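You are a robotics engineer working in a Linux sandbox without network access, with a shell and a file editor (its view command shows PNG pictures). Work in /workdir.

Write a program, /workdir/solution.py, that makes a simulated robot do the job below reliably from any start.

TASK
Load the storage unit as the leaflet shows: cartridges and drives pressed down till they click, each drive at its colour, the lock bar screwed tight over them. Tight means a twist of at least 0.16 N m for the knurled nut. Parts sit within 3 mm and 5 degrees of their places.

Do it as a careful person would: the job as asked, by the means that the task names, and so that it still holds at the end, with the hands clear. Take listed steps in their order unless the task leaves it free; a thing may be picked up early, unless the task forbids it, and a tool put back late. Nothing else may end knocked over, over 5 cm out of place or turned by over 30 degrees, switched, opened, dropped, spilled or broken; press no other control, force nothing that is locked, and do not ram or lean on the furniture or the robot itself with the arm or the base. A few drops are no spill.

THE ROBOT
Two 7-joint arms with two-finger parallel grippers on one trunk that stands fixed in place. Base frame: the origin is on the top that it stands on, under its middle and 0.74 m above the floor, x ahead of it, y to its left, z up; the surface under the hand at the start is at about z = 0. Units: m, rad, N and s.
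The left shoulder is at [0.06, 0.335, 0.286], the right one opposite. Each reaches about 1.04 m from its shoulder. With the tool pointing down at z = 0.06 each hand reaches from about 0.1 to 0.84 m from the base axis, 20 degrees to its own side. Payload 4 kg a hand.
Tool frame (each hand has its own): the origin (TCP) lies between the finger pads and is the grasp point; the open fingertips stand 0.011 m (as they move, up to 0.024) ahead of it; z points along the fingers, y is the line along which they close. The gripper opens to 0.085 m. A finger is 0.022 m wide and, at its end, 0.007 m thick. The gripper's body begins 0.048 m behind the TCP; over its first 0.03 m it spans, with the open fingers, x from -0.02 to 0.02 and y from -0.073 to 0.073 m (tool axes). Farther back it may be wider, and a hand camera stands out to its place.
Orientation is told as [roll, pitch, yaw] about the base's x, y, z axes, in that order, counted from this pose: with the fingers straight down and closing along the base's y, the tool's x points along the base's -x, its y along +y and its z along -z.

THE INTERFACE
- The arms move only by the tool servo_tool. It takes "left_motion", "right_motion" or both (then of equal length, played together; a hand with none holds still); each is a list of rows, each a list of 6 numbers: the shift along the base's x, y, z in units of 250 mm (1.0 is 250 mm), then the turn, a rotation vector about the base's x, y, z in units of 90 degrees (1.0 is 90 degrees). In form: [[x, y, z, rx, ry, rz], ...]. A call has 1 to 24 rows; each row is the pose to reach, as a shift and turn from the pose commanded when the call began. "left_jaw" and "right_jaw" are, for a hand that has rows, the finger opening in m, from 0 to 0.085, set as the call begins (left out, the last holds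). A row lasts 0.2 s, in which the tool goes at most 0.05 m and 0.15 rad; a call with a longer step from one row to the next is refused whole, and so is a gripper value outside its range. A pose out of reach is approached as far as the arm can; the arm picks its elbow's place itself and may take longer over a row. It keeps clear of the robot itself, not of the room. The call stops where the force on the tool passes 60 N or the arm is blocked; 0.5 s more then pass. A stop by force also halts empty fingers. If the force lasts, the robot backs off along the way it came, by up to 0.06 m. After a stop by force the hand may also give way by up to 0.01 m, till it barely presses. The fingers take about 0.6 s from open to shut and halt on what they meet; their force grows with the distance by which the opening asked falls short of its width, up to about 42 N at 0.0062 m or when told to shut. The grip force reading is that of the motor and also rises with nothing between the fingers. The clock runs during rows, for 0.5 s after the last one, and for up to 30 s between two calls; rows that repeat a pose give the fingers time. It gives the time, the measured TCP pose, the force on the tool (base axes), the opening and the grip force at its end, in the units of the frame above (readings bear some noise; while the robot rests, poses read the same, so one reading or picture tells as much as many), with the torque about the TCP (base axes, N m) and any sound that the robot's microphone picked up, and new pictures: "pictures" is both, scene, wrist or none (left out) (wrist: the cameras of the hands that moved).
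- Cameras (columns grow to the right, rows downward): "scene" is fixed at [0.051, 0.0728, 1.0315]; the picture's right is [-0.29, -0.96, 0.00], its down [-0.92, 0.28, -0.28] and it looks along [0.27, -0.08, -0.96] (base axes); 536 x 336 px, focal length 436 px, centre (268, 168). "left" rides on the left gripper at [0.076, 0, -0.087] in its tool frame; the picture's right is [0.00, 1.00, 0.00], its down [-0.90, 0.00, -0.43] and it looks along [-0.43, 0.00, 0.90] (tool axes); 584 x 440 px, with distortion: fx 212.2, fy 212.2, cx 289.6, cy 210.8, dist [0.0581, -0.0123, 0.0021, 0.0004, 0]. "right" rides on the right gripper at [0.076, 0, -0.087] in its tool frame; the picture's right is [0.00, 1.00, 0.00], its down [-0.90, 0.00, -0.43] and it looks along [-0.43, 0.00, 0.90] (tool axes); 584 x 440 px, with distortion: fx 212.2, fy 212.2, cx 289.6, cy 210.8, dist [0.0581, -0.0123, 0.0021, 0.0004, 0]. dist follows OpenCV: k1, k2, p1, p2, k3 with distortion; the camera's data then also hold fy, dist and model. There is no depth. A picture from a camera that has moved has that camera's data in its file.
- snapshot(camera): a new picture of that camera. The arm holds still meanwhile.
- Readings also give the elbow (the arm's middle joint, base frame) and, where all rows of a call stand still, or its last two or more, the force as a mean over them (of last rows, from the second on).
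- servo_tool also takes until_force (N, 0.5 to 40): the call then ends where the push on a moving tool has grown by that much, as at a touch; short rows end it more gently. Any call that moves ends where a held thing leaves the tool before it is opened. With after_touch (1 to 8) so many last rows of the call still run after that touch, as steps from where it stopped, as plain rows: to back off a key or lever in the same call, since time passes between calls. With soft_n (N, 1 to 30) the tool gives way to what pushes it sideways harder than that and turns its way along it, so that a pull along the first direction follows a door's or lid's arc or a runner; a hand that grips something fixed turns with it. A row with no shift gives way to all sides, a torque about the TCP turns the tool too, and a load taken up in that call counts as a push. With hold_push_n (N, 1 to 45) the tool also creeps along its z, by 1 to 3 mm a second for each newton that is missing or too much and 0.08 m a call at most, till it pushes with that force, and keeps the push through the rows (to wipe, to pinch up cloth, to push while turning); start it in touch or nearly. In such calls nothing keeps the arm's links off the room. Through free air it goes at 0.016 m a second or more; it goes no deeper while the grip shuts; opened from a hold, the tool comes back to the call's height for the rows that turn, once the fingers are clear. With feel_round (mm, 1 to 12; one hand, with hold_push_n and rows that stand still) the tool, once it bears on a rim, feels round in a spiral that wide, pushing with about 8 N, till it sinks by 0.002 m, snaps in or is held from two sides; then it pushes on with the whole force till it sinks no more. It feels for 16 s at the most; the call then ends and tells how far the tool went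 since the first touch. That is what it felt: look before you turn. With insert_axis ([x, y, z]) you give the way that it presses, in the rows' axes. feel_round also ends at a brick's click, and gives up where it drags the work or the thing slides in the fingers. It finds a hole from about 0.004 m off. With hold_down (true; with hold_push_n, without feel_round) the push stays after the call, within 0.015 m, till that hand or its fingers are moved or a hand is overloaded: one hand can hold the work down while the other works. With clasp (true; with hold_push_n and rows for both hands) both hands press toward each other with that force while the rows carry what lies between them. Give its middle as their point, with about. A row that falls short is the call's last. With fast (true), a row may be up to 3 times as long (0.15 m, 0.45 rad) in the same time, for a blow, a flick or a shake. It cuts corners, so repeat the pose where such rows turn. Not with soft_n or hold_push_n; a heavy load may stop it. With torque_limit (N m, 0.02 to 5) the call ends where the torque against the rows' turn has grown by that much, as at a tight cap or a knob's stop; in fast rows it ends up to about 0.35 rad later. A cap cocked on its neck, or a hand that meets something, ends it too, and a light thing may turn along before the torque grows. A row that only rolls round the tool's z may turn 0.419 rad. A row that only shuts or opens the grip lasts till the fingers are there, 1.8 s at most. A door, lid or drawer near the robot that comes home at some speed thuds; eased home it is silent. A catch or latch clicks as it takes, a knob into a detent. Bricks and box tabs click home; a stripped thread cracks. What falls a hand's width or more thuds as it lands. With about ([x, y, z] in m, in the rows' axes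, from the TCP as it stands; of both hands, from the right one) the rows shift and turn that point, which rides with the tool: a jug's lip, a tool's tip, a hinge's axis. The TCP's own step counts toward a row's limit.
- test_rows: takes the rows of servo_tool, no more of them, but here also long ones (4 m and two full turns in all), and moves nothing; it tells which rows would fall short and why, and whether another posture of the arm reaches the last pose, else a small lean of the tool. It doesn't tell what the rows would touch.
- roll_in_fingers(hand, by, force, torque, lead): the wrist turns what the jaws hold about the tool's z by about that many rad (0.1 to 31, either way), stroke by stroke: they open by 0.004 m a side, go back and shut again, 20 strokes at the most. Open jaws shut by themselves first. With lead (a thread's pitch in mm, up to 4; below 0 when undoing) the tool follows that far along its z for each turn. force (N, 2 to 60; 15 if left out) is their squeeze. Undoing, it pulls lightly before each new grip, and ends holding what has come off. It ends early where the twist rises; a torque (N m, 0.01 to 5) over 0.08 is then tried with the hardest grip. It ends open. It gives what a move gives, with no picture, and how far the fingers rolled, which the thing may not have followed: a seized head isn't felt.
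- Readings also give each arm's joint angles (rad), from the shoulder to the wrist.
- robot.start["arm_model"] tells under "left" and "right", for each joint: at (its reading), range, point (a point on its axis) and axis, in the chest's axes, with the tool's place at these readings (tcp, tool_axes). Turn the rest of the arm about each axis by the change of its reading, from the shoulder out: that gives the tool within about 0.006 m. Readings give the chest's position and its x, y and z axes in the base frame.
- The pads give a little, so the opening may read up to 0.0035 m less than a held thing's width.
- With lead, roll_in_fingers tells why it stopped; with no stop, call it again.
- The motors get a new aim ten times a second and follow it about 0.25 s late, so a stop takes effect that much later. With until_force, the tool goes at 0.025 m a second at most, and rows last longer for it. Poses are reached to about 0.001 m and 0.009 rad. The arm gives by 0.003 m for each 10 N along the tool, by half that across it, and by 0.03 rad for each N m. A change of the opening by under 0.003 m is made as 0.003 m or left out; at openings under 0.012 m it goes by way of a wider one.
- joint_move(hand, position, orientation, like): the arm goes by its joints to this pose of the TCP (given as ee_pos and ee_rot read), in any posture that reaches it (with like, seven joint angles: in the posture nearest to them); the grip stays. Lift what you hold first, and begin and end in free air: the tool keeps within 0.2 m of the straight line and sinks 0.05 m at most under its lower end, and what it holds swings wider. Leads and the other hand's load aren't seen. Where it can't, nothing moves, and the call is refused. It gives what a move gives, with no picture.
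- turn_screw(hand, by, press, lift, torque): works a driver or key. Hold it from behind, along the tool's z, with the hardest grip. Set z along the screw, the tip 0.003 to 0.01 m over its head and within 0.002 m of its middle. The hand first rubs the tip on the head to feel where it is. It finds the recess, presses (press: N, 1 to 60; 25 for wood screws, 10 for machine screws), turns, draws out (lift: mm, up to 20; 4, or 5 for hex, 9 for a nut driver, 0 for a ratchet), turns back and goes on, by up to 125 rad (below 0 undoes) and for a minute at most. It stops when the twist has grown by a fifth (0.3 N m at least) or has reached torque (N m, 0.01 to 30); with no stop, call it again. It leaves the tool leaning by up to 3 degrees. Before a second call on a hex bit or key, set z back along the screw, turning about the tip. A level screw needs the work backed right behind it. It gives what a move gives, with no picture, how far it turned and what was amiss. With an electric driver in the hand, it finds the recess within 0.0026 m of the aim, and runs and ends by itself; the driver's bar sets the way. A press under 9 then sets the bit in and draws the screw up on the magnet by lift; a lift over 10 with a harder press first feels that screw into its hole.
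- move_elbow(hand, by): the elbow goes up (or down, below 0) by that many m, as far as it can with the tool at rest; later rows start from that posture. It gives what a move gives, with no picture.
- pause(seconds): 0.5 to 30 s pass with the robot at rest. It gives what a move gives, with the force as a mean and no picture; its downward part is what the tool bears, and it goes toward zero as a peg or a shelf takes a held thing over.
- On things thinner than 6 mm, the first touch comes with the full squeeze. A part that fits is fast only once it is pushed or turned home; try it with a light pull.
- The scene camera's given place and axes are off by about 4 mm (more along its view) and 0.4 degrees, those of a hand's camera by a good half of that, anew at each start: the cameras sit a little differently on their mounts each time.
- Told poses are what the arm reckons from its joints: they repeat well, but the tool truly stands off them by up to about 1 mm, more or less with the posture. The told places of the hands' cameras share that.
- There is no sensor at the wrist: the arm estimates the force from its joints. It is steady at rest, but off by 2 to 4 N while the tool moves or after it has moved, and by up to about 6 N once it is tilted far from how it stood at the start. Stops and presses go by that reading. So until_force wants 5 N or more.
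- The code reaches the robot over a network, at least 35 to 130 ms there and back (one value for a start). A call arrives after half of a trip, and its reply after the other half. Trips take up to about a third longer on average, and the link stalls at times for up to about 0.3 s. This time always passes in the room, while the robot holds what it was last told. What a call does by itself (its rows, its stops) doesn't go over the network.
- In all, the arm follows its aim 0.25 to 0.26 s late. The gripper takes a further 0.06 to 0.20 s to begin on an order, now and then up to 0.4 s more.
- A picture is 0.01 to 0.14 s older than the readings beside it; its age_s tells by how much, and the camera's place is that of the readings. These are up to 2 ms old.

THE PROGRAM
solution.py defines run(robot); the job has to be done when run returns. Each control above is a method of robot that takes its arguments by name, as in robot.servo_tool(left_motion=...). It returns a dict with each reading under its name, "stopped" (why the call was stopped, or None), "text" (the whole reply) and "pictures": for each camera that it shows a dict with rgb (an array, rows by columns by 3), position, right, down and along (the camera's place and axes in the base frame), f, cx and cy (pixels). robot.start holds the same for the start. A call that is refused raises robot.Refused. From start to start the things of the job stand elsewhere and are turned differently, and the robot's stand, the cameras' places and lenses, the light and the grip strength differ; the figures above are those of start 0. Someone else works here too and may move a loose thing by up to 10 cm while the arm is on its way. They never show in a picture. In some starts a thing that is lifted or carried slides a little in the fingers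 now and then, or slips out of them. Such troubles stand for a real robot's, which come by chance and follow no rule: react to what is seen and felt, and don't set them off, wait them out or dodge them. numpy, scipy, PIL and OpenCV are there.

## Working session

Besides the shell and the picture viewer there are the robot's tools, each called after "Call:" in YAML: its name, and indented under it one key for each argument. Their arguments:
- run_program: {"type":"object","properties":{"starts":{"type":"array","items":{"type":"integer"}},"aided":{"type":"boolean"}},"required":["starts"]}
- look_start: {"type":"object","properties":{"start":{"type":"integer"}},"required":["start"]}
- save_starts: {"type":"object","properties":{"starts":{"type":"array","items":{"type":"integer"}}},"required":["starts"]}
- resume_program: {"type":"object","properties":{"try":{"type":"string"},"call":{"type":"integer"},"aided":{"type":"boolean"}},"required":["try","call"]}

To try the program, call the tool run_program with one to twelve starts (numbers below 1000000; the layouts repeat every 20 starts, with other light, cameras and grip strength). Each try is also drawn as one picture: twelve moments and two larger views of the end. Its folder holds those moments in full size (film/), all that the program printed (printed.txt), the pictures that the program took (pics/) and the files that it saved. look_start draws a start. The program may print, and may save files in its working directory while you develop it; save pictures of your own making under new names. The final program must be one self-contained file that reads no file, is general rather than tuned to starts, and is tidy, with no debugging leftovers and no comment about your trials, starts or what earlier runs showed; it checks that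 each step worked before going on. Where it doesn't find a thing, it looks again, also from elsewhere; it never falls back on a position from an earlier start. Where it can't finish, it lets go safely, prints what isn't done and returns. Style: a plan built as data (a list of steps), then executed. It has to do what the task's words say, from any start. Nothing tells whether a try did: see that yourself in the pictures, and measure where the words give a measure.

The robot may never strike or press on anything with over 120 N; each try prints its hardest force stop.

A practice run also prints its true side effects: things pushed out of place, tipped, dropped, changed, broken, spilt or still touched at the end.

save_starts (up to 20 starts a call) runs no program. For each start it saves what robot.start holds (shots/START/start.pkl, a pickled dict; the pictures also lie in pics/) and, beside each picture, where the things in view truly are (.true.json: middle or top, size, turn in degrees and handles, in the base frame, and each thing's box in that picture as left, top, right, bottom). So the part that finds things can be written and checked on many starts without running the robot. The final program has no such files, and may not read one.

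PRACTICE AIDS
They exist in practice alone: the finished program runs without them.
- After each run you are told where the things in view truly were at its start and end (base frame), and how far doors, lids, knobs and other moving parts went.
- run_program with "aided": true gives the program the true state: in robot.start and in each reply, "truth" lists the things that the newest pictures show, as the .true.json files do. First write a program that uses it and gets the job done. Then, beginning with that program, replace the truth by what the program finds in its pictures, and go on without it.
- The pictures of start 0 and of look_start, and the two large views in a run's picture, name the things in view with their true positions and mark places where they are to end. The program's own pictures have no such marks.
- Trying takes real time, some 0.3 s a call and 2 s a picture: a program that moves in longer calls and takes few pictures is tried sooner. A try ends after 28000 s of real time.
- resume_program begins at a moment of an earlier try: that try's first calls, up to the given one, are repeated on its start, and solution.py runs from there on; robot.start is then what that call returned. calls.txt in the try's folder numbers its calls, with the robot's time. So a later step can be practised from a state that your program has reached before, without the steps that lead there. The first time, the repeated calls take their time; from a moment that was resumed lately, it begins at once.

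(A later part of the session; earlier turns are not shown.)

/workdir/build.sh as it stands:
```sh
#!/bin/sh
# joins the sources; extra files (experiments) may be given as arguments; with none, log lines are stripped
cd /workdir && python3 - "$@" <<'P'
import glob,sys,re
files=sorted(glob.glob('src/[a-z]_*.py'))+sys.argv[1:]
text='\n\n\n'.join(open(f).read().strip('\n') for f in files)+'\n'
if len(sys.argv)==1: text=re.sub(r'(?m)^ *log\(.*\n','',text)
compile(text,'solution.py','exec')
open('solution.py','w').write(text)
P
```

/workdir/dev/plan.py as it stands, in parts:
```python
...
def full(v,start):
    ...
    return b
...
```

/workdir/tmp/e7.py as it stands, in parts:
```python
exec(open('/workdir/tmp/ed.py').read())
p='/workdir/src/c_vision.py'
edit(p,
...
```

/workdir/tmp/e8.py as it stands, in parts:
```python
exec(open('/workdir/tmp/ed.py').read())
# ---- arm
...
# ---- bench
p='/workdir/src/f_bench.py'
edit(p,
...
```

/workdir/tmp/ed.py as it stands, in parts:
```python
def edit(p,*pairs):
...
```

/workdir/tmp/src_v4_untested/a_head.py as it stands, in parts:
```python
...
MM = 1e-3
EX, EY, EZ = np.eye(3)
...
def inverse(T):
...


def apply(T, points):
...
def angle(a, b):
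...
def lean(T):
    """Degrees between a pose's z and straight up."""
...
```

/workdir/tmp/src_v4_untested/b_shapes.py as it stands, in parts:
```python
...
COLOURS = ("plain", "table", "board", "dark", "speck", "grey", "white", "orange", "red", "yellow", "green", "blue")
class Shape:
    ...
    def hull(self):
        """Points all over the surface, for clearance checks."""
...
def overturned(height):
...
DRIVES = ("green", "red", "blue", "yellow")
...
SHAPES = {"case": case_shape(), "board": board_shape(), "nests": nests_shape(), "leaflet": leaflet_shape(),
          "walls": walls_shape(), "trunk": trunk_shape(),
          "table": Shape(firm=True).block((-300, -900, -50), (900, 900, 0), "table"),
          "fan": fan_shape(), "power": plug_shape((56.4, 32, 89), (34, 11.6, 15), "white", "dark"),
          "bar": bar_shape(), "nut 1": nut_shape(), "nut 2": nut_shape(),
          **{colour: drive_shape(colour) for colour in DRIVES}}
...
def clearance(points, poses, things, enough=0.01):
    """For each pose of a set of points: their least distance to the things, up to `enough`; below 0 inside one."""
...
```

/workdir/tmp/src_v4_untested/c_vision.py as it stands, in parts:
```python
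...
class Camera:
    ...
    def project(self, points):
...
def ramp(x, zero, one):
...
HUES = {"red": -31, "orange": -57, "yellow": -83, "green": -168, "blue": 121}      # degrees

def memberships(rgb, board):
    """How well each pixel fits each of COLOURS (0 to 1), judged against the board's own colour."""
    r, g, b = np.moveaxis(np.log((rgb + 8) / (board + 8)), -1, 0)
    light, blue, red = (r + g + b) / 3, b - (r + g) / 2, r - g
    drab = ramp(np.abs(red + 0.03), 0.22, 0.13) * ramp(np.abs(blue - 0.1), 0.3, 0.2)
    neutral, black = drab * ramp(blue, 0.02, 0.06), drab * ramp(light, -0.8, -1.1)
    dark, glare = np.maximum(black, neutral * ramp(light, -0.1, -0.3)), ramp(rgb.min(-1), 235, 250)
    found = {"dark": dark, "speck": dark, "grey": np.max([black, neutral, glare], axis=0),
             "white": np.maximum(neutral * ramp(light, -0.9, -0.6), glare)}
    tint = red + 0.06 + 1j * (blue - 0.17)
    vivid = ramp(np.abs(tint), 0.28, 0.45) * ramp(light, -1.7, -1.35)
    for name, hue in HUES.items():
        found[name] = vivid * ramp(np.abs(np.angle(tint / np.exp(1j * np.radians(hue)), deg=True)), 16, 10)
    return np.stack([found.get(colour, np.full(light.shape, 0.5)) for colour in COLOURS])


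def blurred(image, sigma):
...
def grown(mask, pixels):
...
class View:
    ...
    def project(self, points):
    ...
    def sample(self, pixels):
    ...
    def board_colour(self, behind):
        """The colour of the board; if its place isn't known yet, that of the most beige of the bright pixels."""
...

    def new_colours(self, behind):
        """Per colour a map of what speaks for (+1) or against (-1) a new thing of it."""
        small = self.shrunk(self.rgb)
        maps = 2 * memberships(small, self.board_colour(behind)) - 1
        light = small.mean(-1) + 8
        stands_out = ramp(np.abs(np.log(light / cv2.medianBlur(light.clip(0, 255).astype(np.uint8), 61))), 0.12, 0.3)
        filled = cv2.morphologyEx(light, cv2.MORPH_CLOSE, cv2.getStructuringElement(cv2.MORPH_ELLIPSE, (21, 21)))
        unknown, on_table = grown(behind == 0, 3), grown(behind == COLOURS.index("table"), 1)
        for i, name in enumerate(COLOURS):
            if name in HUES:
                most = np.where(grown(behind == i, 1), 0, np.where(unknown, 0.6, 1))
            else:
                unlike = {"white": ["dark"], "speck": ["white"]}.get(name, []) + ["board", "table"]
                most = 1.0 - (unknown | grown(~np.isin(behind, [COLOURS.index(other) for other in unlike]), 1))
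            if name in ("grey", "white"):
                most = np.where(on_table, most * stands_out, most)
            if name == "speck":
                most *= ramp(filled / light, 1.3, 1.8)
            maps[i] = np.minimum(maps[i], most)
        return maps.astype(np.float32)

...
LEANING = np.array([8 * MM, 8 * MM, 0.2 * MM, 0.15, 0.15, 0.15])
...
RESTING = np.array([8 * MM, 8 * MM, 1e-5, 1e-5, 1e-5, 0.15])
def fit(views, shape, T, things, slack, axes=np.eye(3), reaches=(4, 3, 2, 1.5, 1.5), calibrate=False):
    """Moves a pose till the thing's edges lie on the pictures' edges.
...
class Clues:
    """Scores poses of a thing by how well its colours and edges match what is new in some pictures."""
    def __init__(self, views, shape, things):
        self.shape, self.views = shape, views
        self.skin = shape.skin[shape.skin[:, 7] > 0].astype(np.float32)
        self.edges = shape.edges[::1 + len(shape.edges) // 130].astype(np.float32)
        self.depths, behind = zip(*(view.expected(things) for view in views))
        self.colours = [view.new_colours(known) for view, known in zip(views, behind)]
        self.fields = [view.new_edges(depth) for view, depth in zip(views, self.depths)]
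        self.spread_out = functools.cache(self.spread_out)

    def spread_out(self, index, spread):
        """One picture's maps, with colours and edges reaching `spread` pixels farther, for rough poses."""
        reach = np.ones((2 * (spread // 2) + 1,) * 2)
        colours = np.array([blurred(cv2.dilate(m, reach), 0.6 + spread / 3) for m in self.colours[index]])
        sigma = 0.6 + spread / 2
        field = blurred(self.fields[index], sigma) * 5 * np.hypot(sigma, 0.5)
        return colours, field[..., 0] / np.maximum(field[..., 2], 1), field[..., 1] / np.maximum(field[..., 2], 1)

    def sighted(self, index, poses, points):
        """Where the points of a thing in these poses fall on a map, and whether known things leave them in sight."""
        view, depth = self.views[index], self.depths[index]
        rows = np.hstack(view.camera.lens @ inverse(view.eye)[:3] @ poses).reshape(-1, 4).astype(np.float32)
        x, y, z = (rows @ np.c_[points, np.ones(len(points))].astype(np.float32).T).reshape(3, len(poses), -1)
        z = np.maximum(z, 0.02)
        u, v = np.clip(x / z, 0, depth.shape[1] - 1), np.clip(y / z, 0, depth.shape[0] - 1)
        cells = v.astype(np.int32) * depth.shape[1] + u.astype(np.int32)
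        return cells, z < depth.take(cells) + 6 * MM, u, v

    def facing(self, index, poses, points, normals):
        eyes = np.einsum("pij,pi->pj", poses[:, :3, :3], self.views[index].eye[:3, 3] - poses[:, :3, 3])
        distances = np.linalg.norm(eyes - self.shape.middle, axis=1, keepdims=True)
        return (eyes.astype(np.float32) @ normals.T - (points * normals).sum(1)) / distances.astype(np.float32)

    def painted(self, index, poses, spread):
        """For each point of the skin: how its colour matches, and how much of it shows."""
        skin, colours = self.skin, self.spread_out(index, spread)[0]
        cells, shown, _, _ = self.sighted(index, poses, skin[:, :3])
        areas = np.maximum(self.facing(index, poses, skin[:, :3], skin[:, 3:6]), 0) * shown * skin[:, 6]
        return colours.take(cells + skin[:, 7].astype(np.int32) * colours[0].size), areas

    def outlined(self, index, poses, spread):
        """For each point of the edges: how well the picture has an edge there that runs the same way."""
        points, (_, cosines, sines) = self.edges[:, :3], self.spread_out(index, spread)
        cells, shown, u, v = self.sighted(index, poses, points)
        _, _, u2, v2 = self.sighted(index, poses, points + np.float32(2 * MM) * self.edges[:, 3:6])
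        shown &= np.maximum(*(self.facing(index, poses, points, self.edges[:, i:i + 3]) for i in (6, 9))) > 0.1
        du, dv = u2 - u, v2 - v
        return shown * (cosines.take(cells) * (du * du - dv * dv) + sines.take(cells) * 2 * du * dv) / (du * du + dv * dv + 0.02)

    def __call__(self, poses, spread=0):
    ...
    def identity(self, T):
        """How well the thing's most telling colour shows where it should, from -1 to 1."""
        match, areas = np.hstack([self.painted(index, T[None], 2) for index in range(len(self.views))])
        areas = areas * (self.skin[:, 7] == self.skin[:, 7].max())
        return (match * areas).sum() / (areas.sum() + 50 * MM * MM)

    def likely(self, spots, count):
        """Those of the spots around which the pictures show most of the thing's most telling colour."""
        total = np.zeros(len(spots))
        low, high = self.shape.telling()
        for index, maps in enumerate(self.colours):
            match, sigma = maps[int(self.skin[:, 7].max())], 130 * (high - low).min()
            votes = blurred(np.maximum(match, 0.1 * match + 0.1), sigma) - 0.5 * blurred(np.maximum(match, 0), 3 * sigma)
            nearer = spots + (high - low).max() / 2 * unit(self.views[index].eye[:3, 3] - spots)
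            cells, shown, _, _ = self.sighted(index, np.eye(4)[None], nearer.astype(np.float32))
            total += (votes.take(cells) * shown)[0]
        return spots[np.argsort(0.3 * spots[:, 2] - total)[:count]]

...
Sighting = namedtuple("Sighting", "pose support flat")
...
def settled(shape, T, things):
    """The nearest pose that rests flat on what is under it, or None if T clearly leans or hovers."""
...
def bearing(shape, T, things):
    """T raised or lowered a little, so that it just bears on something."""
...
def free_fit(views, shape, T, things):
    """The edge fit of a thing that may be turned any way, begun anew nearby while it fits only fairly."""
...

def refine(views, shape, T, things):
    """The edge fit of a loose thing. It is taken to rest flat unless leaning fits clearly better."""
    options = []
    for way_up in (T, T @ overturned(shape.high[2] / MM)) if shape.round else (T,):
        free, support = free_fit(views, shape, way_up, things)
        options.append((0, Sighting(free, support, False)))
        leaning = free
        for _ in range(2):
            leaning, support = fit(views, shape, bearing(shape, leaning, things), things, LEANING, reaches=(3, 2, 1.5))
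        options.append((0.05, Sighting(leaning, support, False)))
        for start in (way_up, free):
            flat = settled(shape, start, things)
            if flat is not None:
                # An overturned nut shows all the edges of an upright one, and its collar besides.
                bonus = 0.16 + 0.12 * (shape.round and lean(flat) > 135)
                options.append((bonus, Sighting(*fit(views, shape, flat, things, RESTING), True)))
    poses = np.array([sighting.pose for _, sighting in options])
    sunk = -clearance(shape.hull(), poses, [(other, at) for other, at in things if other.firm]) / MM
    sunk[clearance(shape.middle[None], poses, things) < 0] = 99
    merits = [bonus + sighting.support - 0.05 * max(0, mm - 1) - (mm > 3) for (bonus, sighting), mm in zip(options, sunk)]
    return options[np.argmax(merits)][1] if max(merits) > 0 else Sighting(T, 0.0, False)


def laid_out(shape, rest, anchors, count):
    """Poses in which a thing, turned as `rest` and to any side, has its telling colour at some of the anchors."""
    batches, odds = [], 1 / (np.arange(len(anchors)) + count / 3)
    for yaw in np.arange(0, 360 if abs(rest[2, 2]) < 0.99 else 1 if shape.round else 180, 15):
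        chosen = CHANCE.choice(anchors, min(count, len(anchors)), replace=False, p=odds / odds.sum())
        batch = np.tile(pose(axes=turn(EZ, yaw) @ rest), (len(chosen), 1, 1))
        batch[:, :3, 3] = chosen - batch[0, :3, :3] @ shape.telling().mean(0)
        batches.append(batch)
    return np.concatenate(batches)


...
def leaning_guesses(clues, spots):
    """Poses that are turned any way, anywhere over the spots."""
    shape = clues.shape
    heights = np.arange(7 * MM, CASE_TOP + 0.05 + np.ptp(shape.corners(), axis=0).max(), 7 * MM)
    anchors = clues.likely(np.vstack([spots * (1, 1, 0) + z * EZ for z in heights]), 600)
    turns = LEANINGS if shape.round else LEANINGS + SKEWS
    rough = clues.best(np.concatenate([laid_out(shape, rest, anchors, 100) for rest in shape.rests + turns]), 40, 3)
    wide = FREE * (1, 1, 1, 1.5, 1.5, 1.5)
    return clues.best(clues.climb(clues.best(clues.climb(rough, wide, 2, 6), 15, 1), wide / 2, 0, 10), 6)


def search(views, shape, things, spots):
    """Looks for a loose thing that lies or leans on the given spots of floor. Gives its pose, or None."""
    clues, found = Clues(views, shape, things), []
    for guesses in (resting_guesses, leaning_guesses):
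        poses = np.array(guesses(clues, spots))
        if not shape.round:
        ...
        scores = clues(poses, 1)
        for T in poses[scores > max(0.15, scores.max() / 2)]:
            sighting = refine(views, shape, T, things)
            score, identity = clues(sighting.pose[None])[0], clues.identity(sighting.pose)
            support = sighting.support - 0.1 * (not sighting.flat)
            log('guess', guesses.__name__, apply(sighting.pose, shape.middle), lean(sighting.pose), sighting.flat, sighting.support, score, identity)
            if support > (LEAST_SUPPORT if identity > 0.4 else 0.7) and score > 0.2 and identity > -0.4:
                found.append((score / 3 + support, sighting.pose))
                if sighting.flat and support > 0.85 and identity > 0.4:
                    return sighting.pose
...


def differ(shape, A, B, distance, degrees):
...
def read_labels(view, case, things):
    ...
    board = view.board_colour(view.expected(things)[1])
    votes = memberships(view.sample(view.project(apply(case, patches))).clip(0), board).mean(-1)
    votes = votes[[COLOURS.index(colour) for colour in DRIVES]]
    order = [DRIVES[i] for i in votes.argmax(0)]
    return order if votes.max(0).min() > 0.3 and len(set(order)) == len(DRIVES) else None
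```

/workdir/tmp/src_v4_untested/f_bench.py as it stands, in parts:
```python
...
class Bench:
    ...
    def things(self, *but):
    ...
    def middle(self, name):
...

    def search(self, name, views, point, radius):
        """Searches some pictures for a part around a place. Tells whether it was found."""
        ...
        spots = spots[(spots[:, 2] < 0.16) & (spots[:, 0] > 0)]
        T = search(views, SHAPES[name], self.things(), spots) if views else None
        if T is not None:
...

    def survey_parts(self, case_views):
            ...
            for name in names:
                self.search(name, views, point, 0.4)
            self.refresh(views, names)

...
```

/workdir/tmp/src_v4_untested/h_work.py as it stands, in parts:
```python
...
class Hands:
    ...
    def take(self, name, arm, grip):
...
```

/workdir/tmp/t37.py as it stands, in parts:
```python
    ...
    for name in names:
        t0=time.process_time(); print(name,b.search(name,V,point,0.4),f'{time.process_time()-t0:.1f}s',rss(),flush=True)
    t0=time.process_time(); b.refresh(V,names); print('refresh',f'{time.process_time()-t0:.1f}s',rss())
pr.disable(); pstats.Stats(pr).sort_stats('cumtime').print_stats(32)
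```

```bash
cd /workdir; export OMP_NUM_THREADS=1 OPENBLAS_NUM_THREADS=1
cat > tmp/e9.py <<'P'
exec(open('/workdir/tmp/ed.py').read())
edit('src/c_vision.py',
('''def memberships(rgb, board):
    """How well each pixel fits each of COLOURS (0 to 1), judged against the board's own colour."""''',
'''def memberships(rgb, board, colours):
    """How well each pixel fits each of some colours (0 to 1), judged against the board's own colour."""'''),
('''    for name, hue in HUES.items():
        found[name] = vivid * ramp(np.abs(np.angle(tint / np.exp(1j * np.radians(hue)), deg=True)), 16, 10)
    return np.stack([found.get(colour, np.full(light.shape, 0.5)) for colour in COLOURS])''',
'''    for name in HUES.keys() & set(colours):
        found[name] = vivid * ramp(np.abs(np.angle(tint / np.exp(1j * np.radians(HUES[name])), deg=True)), 16, 10)
    return np.stack([found[name] for name in colours])'''),
('def new_colours(self, behind):','def new_colours(self, behind, colours):'),
('maps = 2 * memberships(small, self.board_colour(behind)) - 1','maps = 2 * memberships(small, self.board_colour(behind), colours) - 1'),
('''        for i, name in enumerate(COLOURS):
            if name in HUES:
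                most = np.where(grown(behind == i, 1), 0,''','''        for i, name in enumerate(colours):
            if name in HUES:
                most = np.where(grown(behind == COLOURS.index(name), 1), 0,'''),
('''        self.skin = shape.skin[shape.skin[:, 7] > 0].astype(np.float32)
''','''        self.skin = shape.skin.astype(np.float32)
        palette, self.tones = np.unique(shape.skin[:, 7].astype(int), return_inverse=True)
'''),
('''        self.colours = [view.new_colours(known) for view, known in zip(views, behind)]
''','''        self.colours = [view.new_colours(known, [COLOURS[i] for i in palette]) for view, known in zip(views, behind)]
'''),
('''        self.spread_out = functools.cache(self.spread_out)
''','''        self.spread_maps = {}
'''),
('''        reach = np.ones((2 * (spread // 2) + 1,) * 2)
        colours = np.array([blurred(cv2.dilate(m, reach), 0.6 + spread / 3) for m in self.colours[index]])
        sigma = 0.6 + spread / 2
        field = blurred(self.fields[index], sigma) * 5 * np.hypot(sigma, 0.5)
        return colours, field[..., 0] / np.maximum(field[..., 2], 1), field[..., 1] / np.maximum(field[..., 2], 1)
''','''        if (index, spread) not in self.spread_maps:
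            reach, sigma = np.ones((2 * (spread // 2) + 1,) * 2), 0.6 + spread / 2
            colours = np.array([blurred(cv2.dilate(m, reach), 0.6 + spread / 3) for m in self.colours[index]])
            cosines, sines, strength = cv2.split(blurred(self.fields[index], sigma) * 5 * float(np.hypot(sigma, 0.5)))
            self.spread_maps[index, spread] = colours, cosines / np.maximum(strength, 1), sines / np.maximum(strength, 1)
        return self.spread_maps[index, spread]
'''),
('colours.take(cells + skin[:, 7].astype(np.int32) * colours[0].size)','colours.take(cells + self.tones * colours[0].size)'),
('areas = areas * (self.skin[:, 7] == self.skin[:, 7].max())','areas = areas * (self.tones == self.tones.max())'),
('maps[int(self.skin[:, 7].max())], 130','maps[-1], 130'),
('''    anchors = clues.likely(np.vstack([spots * (1, 1, 0) + z * EZ for z in heights]), 600)
''','''    layers = [np.vstack([spots * (1, 1, 0) + z * EZ for z in some]) for some in np.array_split(heights, 8)]
    anchors = clues.likely(np.vstack([clues.likely(layer, 600) for layer in layers]), 600)
'''),
('''def search(views, shape, things, spots):
    """Looks for a loose thing that lies or leans on the given spots of floor. Gives its pose, or None."""
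    clues, found = Clues(views, shape, things), []''','''def search(views, shape, things, spots, enough):
    """Looks for a loose thing that lies or leans on the given spots of floor. Gives its pose, or None.

    The search ends at a pose that rests flat and has the edge support `enough`.
    """
    clues, found, tried = Clues(views, shape, things), [], []'''),
('''        for T in poses[scores > max(0.15, scores.max() / 2)]:
            sighting = refine(views, shape, T, things)
''','''        for T in poses[scores > max(0.15, scores.max() / 2)]:
            if not all(differ(shape, T, other, 2 * MM, 4) for other in tried):
                continue
            sighting = refine(views, shape, T, things)
            tried += [T, sighting.pose]
'''),
('if sighting.flat and support > 0.85 and identity > 0.4:','if sighting.flat and support > enough and identity > 0.4:'),
('''    votes = memberships(view.sample(view.project(apply(case, patches))).clip(0), board).mean(-1)
    votes = votes[[COLOURS.index(colour) for colour in DRIVES]]
''','''    votes = memberships(view.sample(view.project(apply(case, patches))).clip(0), board, DRIVES).mean(-1)
'''),
)
edit('src/f_bench.py',
('def search(self, name, views, point, radius):','def search(self, name, views, point, radius, enough=0.85):'),
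('T = search(views, SHAPES[name], self.things(), spots) if views','T = search(views, SHAPES[name], self.things(), spots, enough) if views'),
('self.search(name, views, point, 0.4)','self.search(name, views, point, 0.4, enough=0.67)'))
edit('tmp/t37.py',('b.search(name,V,point,0.4)','b.search(name,V,point,0.4,0.67)'))
edit('tmp/t35.py',('b.search(name,V,point,0.4)','b.search(name,V,point,0.4,0.67)'))
P
python3 tmp/e9.py; python3 tmp/t37.py 2>&1 | cut -c1-150 | grep -v '^$' | head -36; cat dev/bench_search.py dev/bs.sh
```

```text
loaded 84
0.9796238244514106 4.603806541 132
power True 2.9s 149
fan True 2.9s 150
bar True 2.6s 150
refresh 1.1s 150
green True 2.9s 152
red True 3.9s 152
blue True 3.9s 152
yellow True 2.9s 152
refresh 3.1s 152
nut 1 True 8.1s 167
nut 2 True 7.6s 167
refresh 4.8s 167
         12014929 function calls (12009161 primitive calls) in 51.328 seconds
   Ordered by: cumulative time
   List reduced from 403 to 32 due to restriction <32>
   ncalls  tottime  percall  cumtime  percall filename:lineno(function)
        9    0.005    0.001   37.658    4.184 /workdir/src/f_bench.py:160(search)
        9    0.002    0.000   37.321    4.147 /workdir/src/c_vision.py:440(search)
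      254    1.092    0.004   22.419    0.088 /workdir/src/c_vision.py:190(fit)
       18    0.007    0.000   20.071    1.115 /workdir/src/c_vision.py:383(refine)
        9    0.008    0.001   18.873    2.097 /workdir/src/c_vision.py:417(resting_guesses)
      126    0.442    0.004   17.360    0.138 /workdir/src/c_vision.py:282(__call__)
23344/17622    0.042    0.000   12.420    0.001 {built-in method builtins.max}
       22    0.003    0.000   11.441    0.520 /workdir/src/c_vision.py:370(free_fit)
    20115    3.152    0.000   10.545    0.001 /workdir/src/c_vision.py:251(sighted)
       20    0.017    0.001   10.340    0.517 /workdir/src/c_vision.py:323(best)
     3606    2.754    0.001    9.640    0.003 /workdir/src/c_vision.py:138(edge_points)
     6662    1.017    0.000    9.294    0.001 /workdir/src/c_vision.py:273(outlined)
        3    0.001    0.000    8.962    2.987 /workdir/src/f_bench.py:205(refresh)
       92    0.001    0.000    8.551    0.093 /workdir/src/c_vision.py:375(<genexpr>)
       20    0.088    0.004    8.541    0.427 /workdir/src/c_vision.py:309(climb)
     3356    1.312    0.000    7.397    0.002 /workdir/src/c_vision.py:167(edge_offsets)
       10    0.012    0.001    7.159    0.716 /workdir/src/c_vision.py:232(__init__)
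     6695    0.944    0.000    7.062    0.001 /workdir/src/c_vision.py:266(painted)
# args: [regex] [i/n] [v] ; runs the search on the saved fallen parts
exec(open('/workdir/dev/rv.py').read())
import re
D=pickle.load(open('/workdir/tmp/fallen.pkl','rb')); pat=sys.argv[1] if len(sys.argv)>1 else ''
part=[int(x) for x in sys.argv[2].split('/')] if len(sys.argv)>2 else (0,1)
def case_of(key,i):
    e=D[key]; V=[rv(key[0],n) for n in e['sets'][i]]; b=V[-1].bench; b.arms=[]; b.fitted.pop(e['name'],None); b.loose.pop(e['name'],None); return e,V,b
tot=good=0; T0=time.time()
if len(sys.argv)>3:
    def log(*a): print('   ',*[np.round(x,3) if isinstance(x,(float,np.floating)) else x for x in a])
if __name__=='__main__':
  for j,key in enumerate(sorted(D)):
    e=D[key]; name=e['name']; sh=SHAPES[name]; tag=f"{key[0][9:]}:{key[1]} {name}"
    if not re.search(pat,tag) or j%part[1]!=part[0]: continue
    line=f"{tag} z{e['truth']['centre'][2]*1e3:.0f} t{e['truth']['tilt']}"; bad=False
    for i in range(min(2,len(e['sets']))):
        e,V,b=case_of(key,i); th=b.things(); vis=sum(len(v.edge_points(sh,e['T'],th)[0]) for v in V)/len(sh.edges)
        if len(sys.argv)>3: print(' TRUE',i,apply(e['T'],sh.middle),lean(e['T']))
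        t0=time.time()
        centre=np.mean([apply(v.eye,(0,0,0.3)) for v in V],0)*(1,1,0)
        f=b.search(name,V,centre,0.3); dt=time.time()-t0; ok=f and not differ(sh,b.loose[name],e['T'],0.005,12)
        if sh.round and f: ok=np.linalg.norm(b.middle(name)-apply(e['T'],sh.middle))<0.004 and abs(lean(b.loose[name])-lean(e['T']))<20
        if vis<0.5 and not f: line+=f' | vis{vis:.1f}'; continue
        line+=f" | vis{vis:.1f} {'ok' if ok else 'NONE' if not f else 'WRONG %.0fmm %.0f'%(np.linalg.norm(b.middle(name)-apply(e['T'],sh.middle))*1e3,lean(b.loose[name]))} {dt:.0f}s"
        if not ok:
            C=Clues(V,sh,th); s=refine(V,sh,e['T'],th); line+=f" (true: sup{s.support:.2f} sc{C(e['T'][None])[0]:.2f} id{C.identity(e['T']):.2f})"
        tot+=1; good+=bool(ok); bad|=not ok
    if bad or len(sys.argv)>3: print(line,flush=True)
  print(good,'of',tot,f'{time.time()-T0:.0f}s')
#!/bin/sh
cd /workdir; export OMP_NUM_THREADS=1 OPENBLAS_NUM_THREADS=1
python3 dev/bench_search.py "$1" 0/2 > tmp/bs0.txt 2>&1 &
python3 dev/bench_search.py "$1" 1/2 > tmp/bs1.txt 2>&1
wait; cat tmp/bs0.txt tmp/bs1.txt
```

```bash
cd /workdir; export OMP_NUM_THREADS=1 OPENBLAS_NUM_THREADS=1; ps aux --sort=-%cpu | head -4 | cut -c1-150
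cat > tmp/e10.py <<'P'
exec(open('/workdir/tmp/ed.py').read())
s=open('src/c_vision.py').read()
a=s.index('def refine('); b=s.index('def laid_out(')
s=s[:a]+'''def refine(views, shape, T, things):
    """The edge fit of a loose thing. It is taken to rest flat unless leaning fits clearly better."""
    options = [(0, Sighting(T, 0.0, False))]

    def consider(bonus, at, support, flat):
        sunk = -clearance(shape.hull(), at, [(other, place) for other, place in things if other.firm])[0] / MM
        if clearance(shape.middle[None], at, things)[0] >= 0:
            options.append((bonus + support - 0.05 * max(0, sunk - 1) - (sunk > 3), Sighting(at, support, flat)))

    def consider_flat(start):
        flat = settled(shape, start, things)
        if flat is not None:
            # An overturned nut shows all the edges of an upright one, and its collar besides.
            consider(0.16 + 0.12 * (shape.round and lean(flat) > 135), *fit(views, shape, flat, things, RESTING), True)

    ways_up = (T, T @ overturned(shape.high[2] / MM)) if shape.round else (T,)
    for way_up in ways_up:
        consider_flat(way_up)
    for way_up in ways_up if max(merit for merit, _ in options) < 1.03 else ():
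        free, support = free_fit(views, shape, way_up, things)
        consider(0, free, support, False)
        consider_flat(free)
        for _ in range(2):
            free, support = fit(views, shape, bearing(shape, free, things), things, LEANING, reaches=(3, 2, 1.5))
        consider(0.05, free, support, False)
    return max(options, key=lambda option: option[0])[1]


'''+s[b:]
open('src/c_vision.py','w').write(s)
edit('src/c_vision.py',
('''    def sighted(self, index, poses, points):
        """Where the points of a thing in these poses fall on a map, and whether known things leave them in sight."""
        view, depth = self.views[index], self.depths[index]
        rows = np.hstack(view.camera.lens @ inverse(view.eye)[:3] @ poses).reshape(-1, 4).astype(np.float32)
        x, y, z = (rows @ np.c_[points, np.ones(len(points))].astype(np.float32).T).reshape(3, len(poses), -1)
        z = np.maximum(z, 0.02)
        u, v = np.clip(x / z, 0, depth.shape[1] - 1), np.clip(y / z, 0, depth.shape[0] - 1)
        cells = v.astype(np.int32) * depth.shape[1] + u.astype(np.int32)
        return cells, z < depth.take(cells) + 6 * MM, u, v
''','''    def mapped(self, index, poses, points, weight=1):
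        """Points (or directions, with weight 0) of a thing in these poses, in a map's homogeneous coordinates."""
        rows = (self.lenses[index] @ poses).transpose(1, 0, 2).reshape(-1, 4).astype(np.float32)
        return (rows[:, :3] @ points.T + weight * rows[:, 3:]).reshape(3, len(poses), -1)

    def sighted(self, index, poses, points):
        """Where the points of a thing in these poses fall on a map, and whether known things leave them in sight."""
        x, y, z = self.mapped(index, poses, points)
        depth, z = self.depths[index], np.maximum(z, 0.02)
        u, v = x / z, y / z
        cells = v.astype(np.int32).clip(0, depth.shape[0] - 1) * depth.shape[1] + u.astype(np.int32).clip(0, depth.shape[1] - 1)
        return cells, z < depth.take(cells) + 6 * MM, u, v
'''),
('''        self.spread_maps = {}
''','''        self.lenses = [view.camera.lens @ inverse(view.eye)[:3] for view in views]
        self.spread_maps = {}
'''),
('''        _, _, u2, v2 = self.sighted(index, poses, points + np.float32(2 * MM) * self.edges[:, 3:6])
''','''        dx, dy, dz = self.mapped(index, poses, self.edges[:, 3:6], 0)
'''),
('''        du, dv = u2 - u, v2 - v
        return shown * (cosines.take(cells) * (du * du - dv * dv) + sines.take(cells) * 2 * du * dv) / (du * du + dv * dv + 0.02)
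''','''        du, dv = dx - u * dz, dy - v * dz
        return shown * (cosines.take(cells) * (du * du - dv * dv) + sines.take(cells) * 2 * du * dv) / (du * du + dv * dv + 400)
'''),
('palette, self.tones = np.unique(shape.skin[:, 7].astype(int), return_inverse=True)\n','palette, self.tones = np.unique(shape.skin[:, 7].astype(int), return_inverse=True)\n'),
('colours.take(cells + self.tones * colours[0].size)','colours.take(cells + self.tones.astype(np.int32) * colours[0].size)'),
('''        return (eyes.astype(np.float32) @ normals.T - (points * normals).sum(1)) / distances.astype(np.float32)
''','''        return np.float32(np.c_[eyes, -np.ones(len(eyes))] / distances) @ np.c_[normals, (points * normals).sum(1)].T
'''),
)
P
python3 tmp/e10.py; sed -i "s/sort_stats('cumtime').print_stats(32)/sort_stats('tottime').print_stats(22)/" tmp/t37.py;  python3 tmp/t37.py 2>&1 | cut -c1-150 | grep -v '^$' | head -46
```

```text
USER       PID %CPU %MEM    VSZ   RSS TTY      STAT START   TIME COMMAND
root         1  0.6  0.3  66592 13936 ?        S<Ll 06:45   3:21 /process_api --firecracker-init --addr 0.0.0.0:2024 --max-ws-buffer-size 32768 --bloc
root     23467  0.3  0.0      0     0 ?        I    15:11   0:01 [kdamond.0]
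loaded 84
0.9796238244514106 3.607699052 132
power True 1.7s 148
fan True 1.7s 148
bar True 2.0s 148
refresh 0.5s 148
green True 1.4s 152
red True 2.0s 152
blue True 2.1s 152
yellow True 1.3s 152
refresh 1.3s 152
nut 1 True 2.4s 167
nut 2 True 2.6s 167
refresh 0.3s 167
         4894352 function calls (4892880 primitive calls) in 23.126 seconds
   Ordered by: internal time
   List reduced from 409 to 22 due to restriction <22>
   ncalls  tottime  percall  cumtime  percall filename:lineno(function)
     6058    3.026    0.000    3.062    0.001 /workdir/src/b_shapes.py:307(ray_depth)
   158570    1.636    0.000    1.636    0.000 {method 'reduce' of 'numpy.ufunc' objects}
     4176    1.481    0.000    1.481    0.000 {remap}
    20115    1.224    0.000    1.355    0.000 /workdir/src/c_vision.py:252(mapped)
    34022    1.071    0.000    1.071    0.000 {method 'take' of 'numpy.ndarray' objects}
     9698    0.822    0.000    1.150    0.000 /workdir/src/c_vision.py:19(project)
    13453    0.682    0.000    2.788    0.000 /workdir/src/c_vision.py:257(sighted)
    20019    0.675    0.000    2.153    0.000 /workdir/src/c_vision.py:265(facing)
     1414    0.606    0.000    2.222    0.002 /workdir/src/c_vision.py:138(edge_points)
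       34    0.606    0.018    3.428    0.101 /workdir/src/c_vision.py:85(expected)
     1358    0.594    0.000    3.163    0.002 /workdir/src/c_vision.py:167(edge_offsets)
     6662    0.579    0.000    3.430    0.001 /workdir/src/c_vision.py:277(outlined)
      588    0.430    0.001    0.430    0.001 {GaussianBlur}
     6695    0.413    0.000    3.617    0.001 /workdir/src/c_vision.py:270(painted)
     5432    0.376    0.000    1.768    0.000 /workdir/src/c_vision.py:174(<genexpr>)
      142    0.366    0.003    7.096    0.050 /workdir/src/c_vision.py:190(fit)
       34    0.348    0.010    1.396    0.041 /workdir/src/c_vision.py:129(new_edges)
    79778    0.316    0.000    0.316    0.000 {method 'astype' of 'numpy.ndarray' objects}
    43447    0.252    0.000    0.259    0.000 /workdir/src/a_head.py:52(apply)
```

```bash
cd /workdir; cp -r src tmp/src_v4; dev/bs.sh . 2>&1 | cut -c1-220
```

```text
Still running in the background as job /tmp/bash_jobs.1000/fc2506313d05 (pid 32232).
```

```bash
cat /tmp/bash_jobs.1000/fc2506313d05/stdout
```

```text
51:29 fan z35 t96 | vis0.5 NONE 16s (true: sup0.90 sc0.46 id-0.39) | vis0.9 ok 13s
72:94 nut 2 z17 t90 | vis0.8 NONE 20s (true: sup0.88 sc0.79 id0.78) | vis1.3 ok 12s
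103:48 green z64 t17 | vis0.6 NONE 24s (true: sup0.61 sc0.03 id0.05) | vis1.1 ok 14s
108:125 blue z70 t29 | vis1.0 ok 17s | vis1.2 NONE 12s (true: sup0.56 sc0.59 id0.77)
110:30 fan z19 t90 | vis0.7 NONE 15s (true: sup0.98 sc0.75 id-0.33) | vis1.1 ok 1s
111:134 nut 2 z17 t90 | vis1.3 WRONG 7mm 0 11s (true: sup0.78 sc0.34 id0.44) | vis1.6 ok 14s
75 of 81 885s
66:40 fan z35 t96 | vis0.5 NONE 13s (true: sup0.89 sc0.46 id-0.74) | vis0.9 ok 9s
100:21 power z133 t12 | vis1.2 WRONG 15mm 167 14s (true: sup0.77 sc0.59 id0.56) | vis1.7 ok 15s
103:183 nut 1 z13 t180 | vis1.2 ok 2s | vis1.5 WRONG 1mm 0 3s (true: sup0.90 sc1.46 id0.84)
111:126 nut 2 z17 t90 | vis1.3 WRONG 7mm 0 18s (true: sup0.74 sc0.32 id0.32) | vis1.9 ok 15s
75 of 79 735s
```

```bash
cd /workdir; rm -rf runs/018_start15[2-6] runs/018_start15[89] runs/018_start16*; ./build.sh dev/hooks.py dev/stress.py; (while true; do echo "$(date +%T) $(free -m | awk 'NR==2{print $3,$7}')"; sleep 30; done > tmp/mem.log 2>&1 &)
```

```text
(no output)
```

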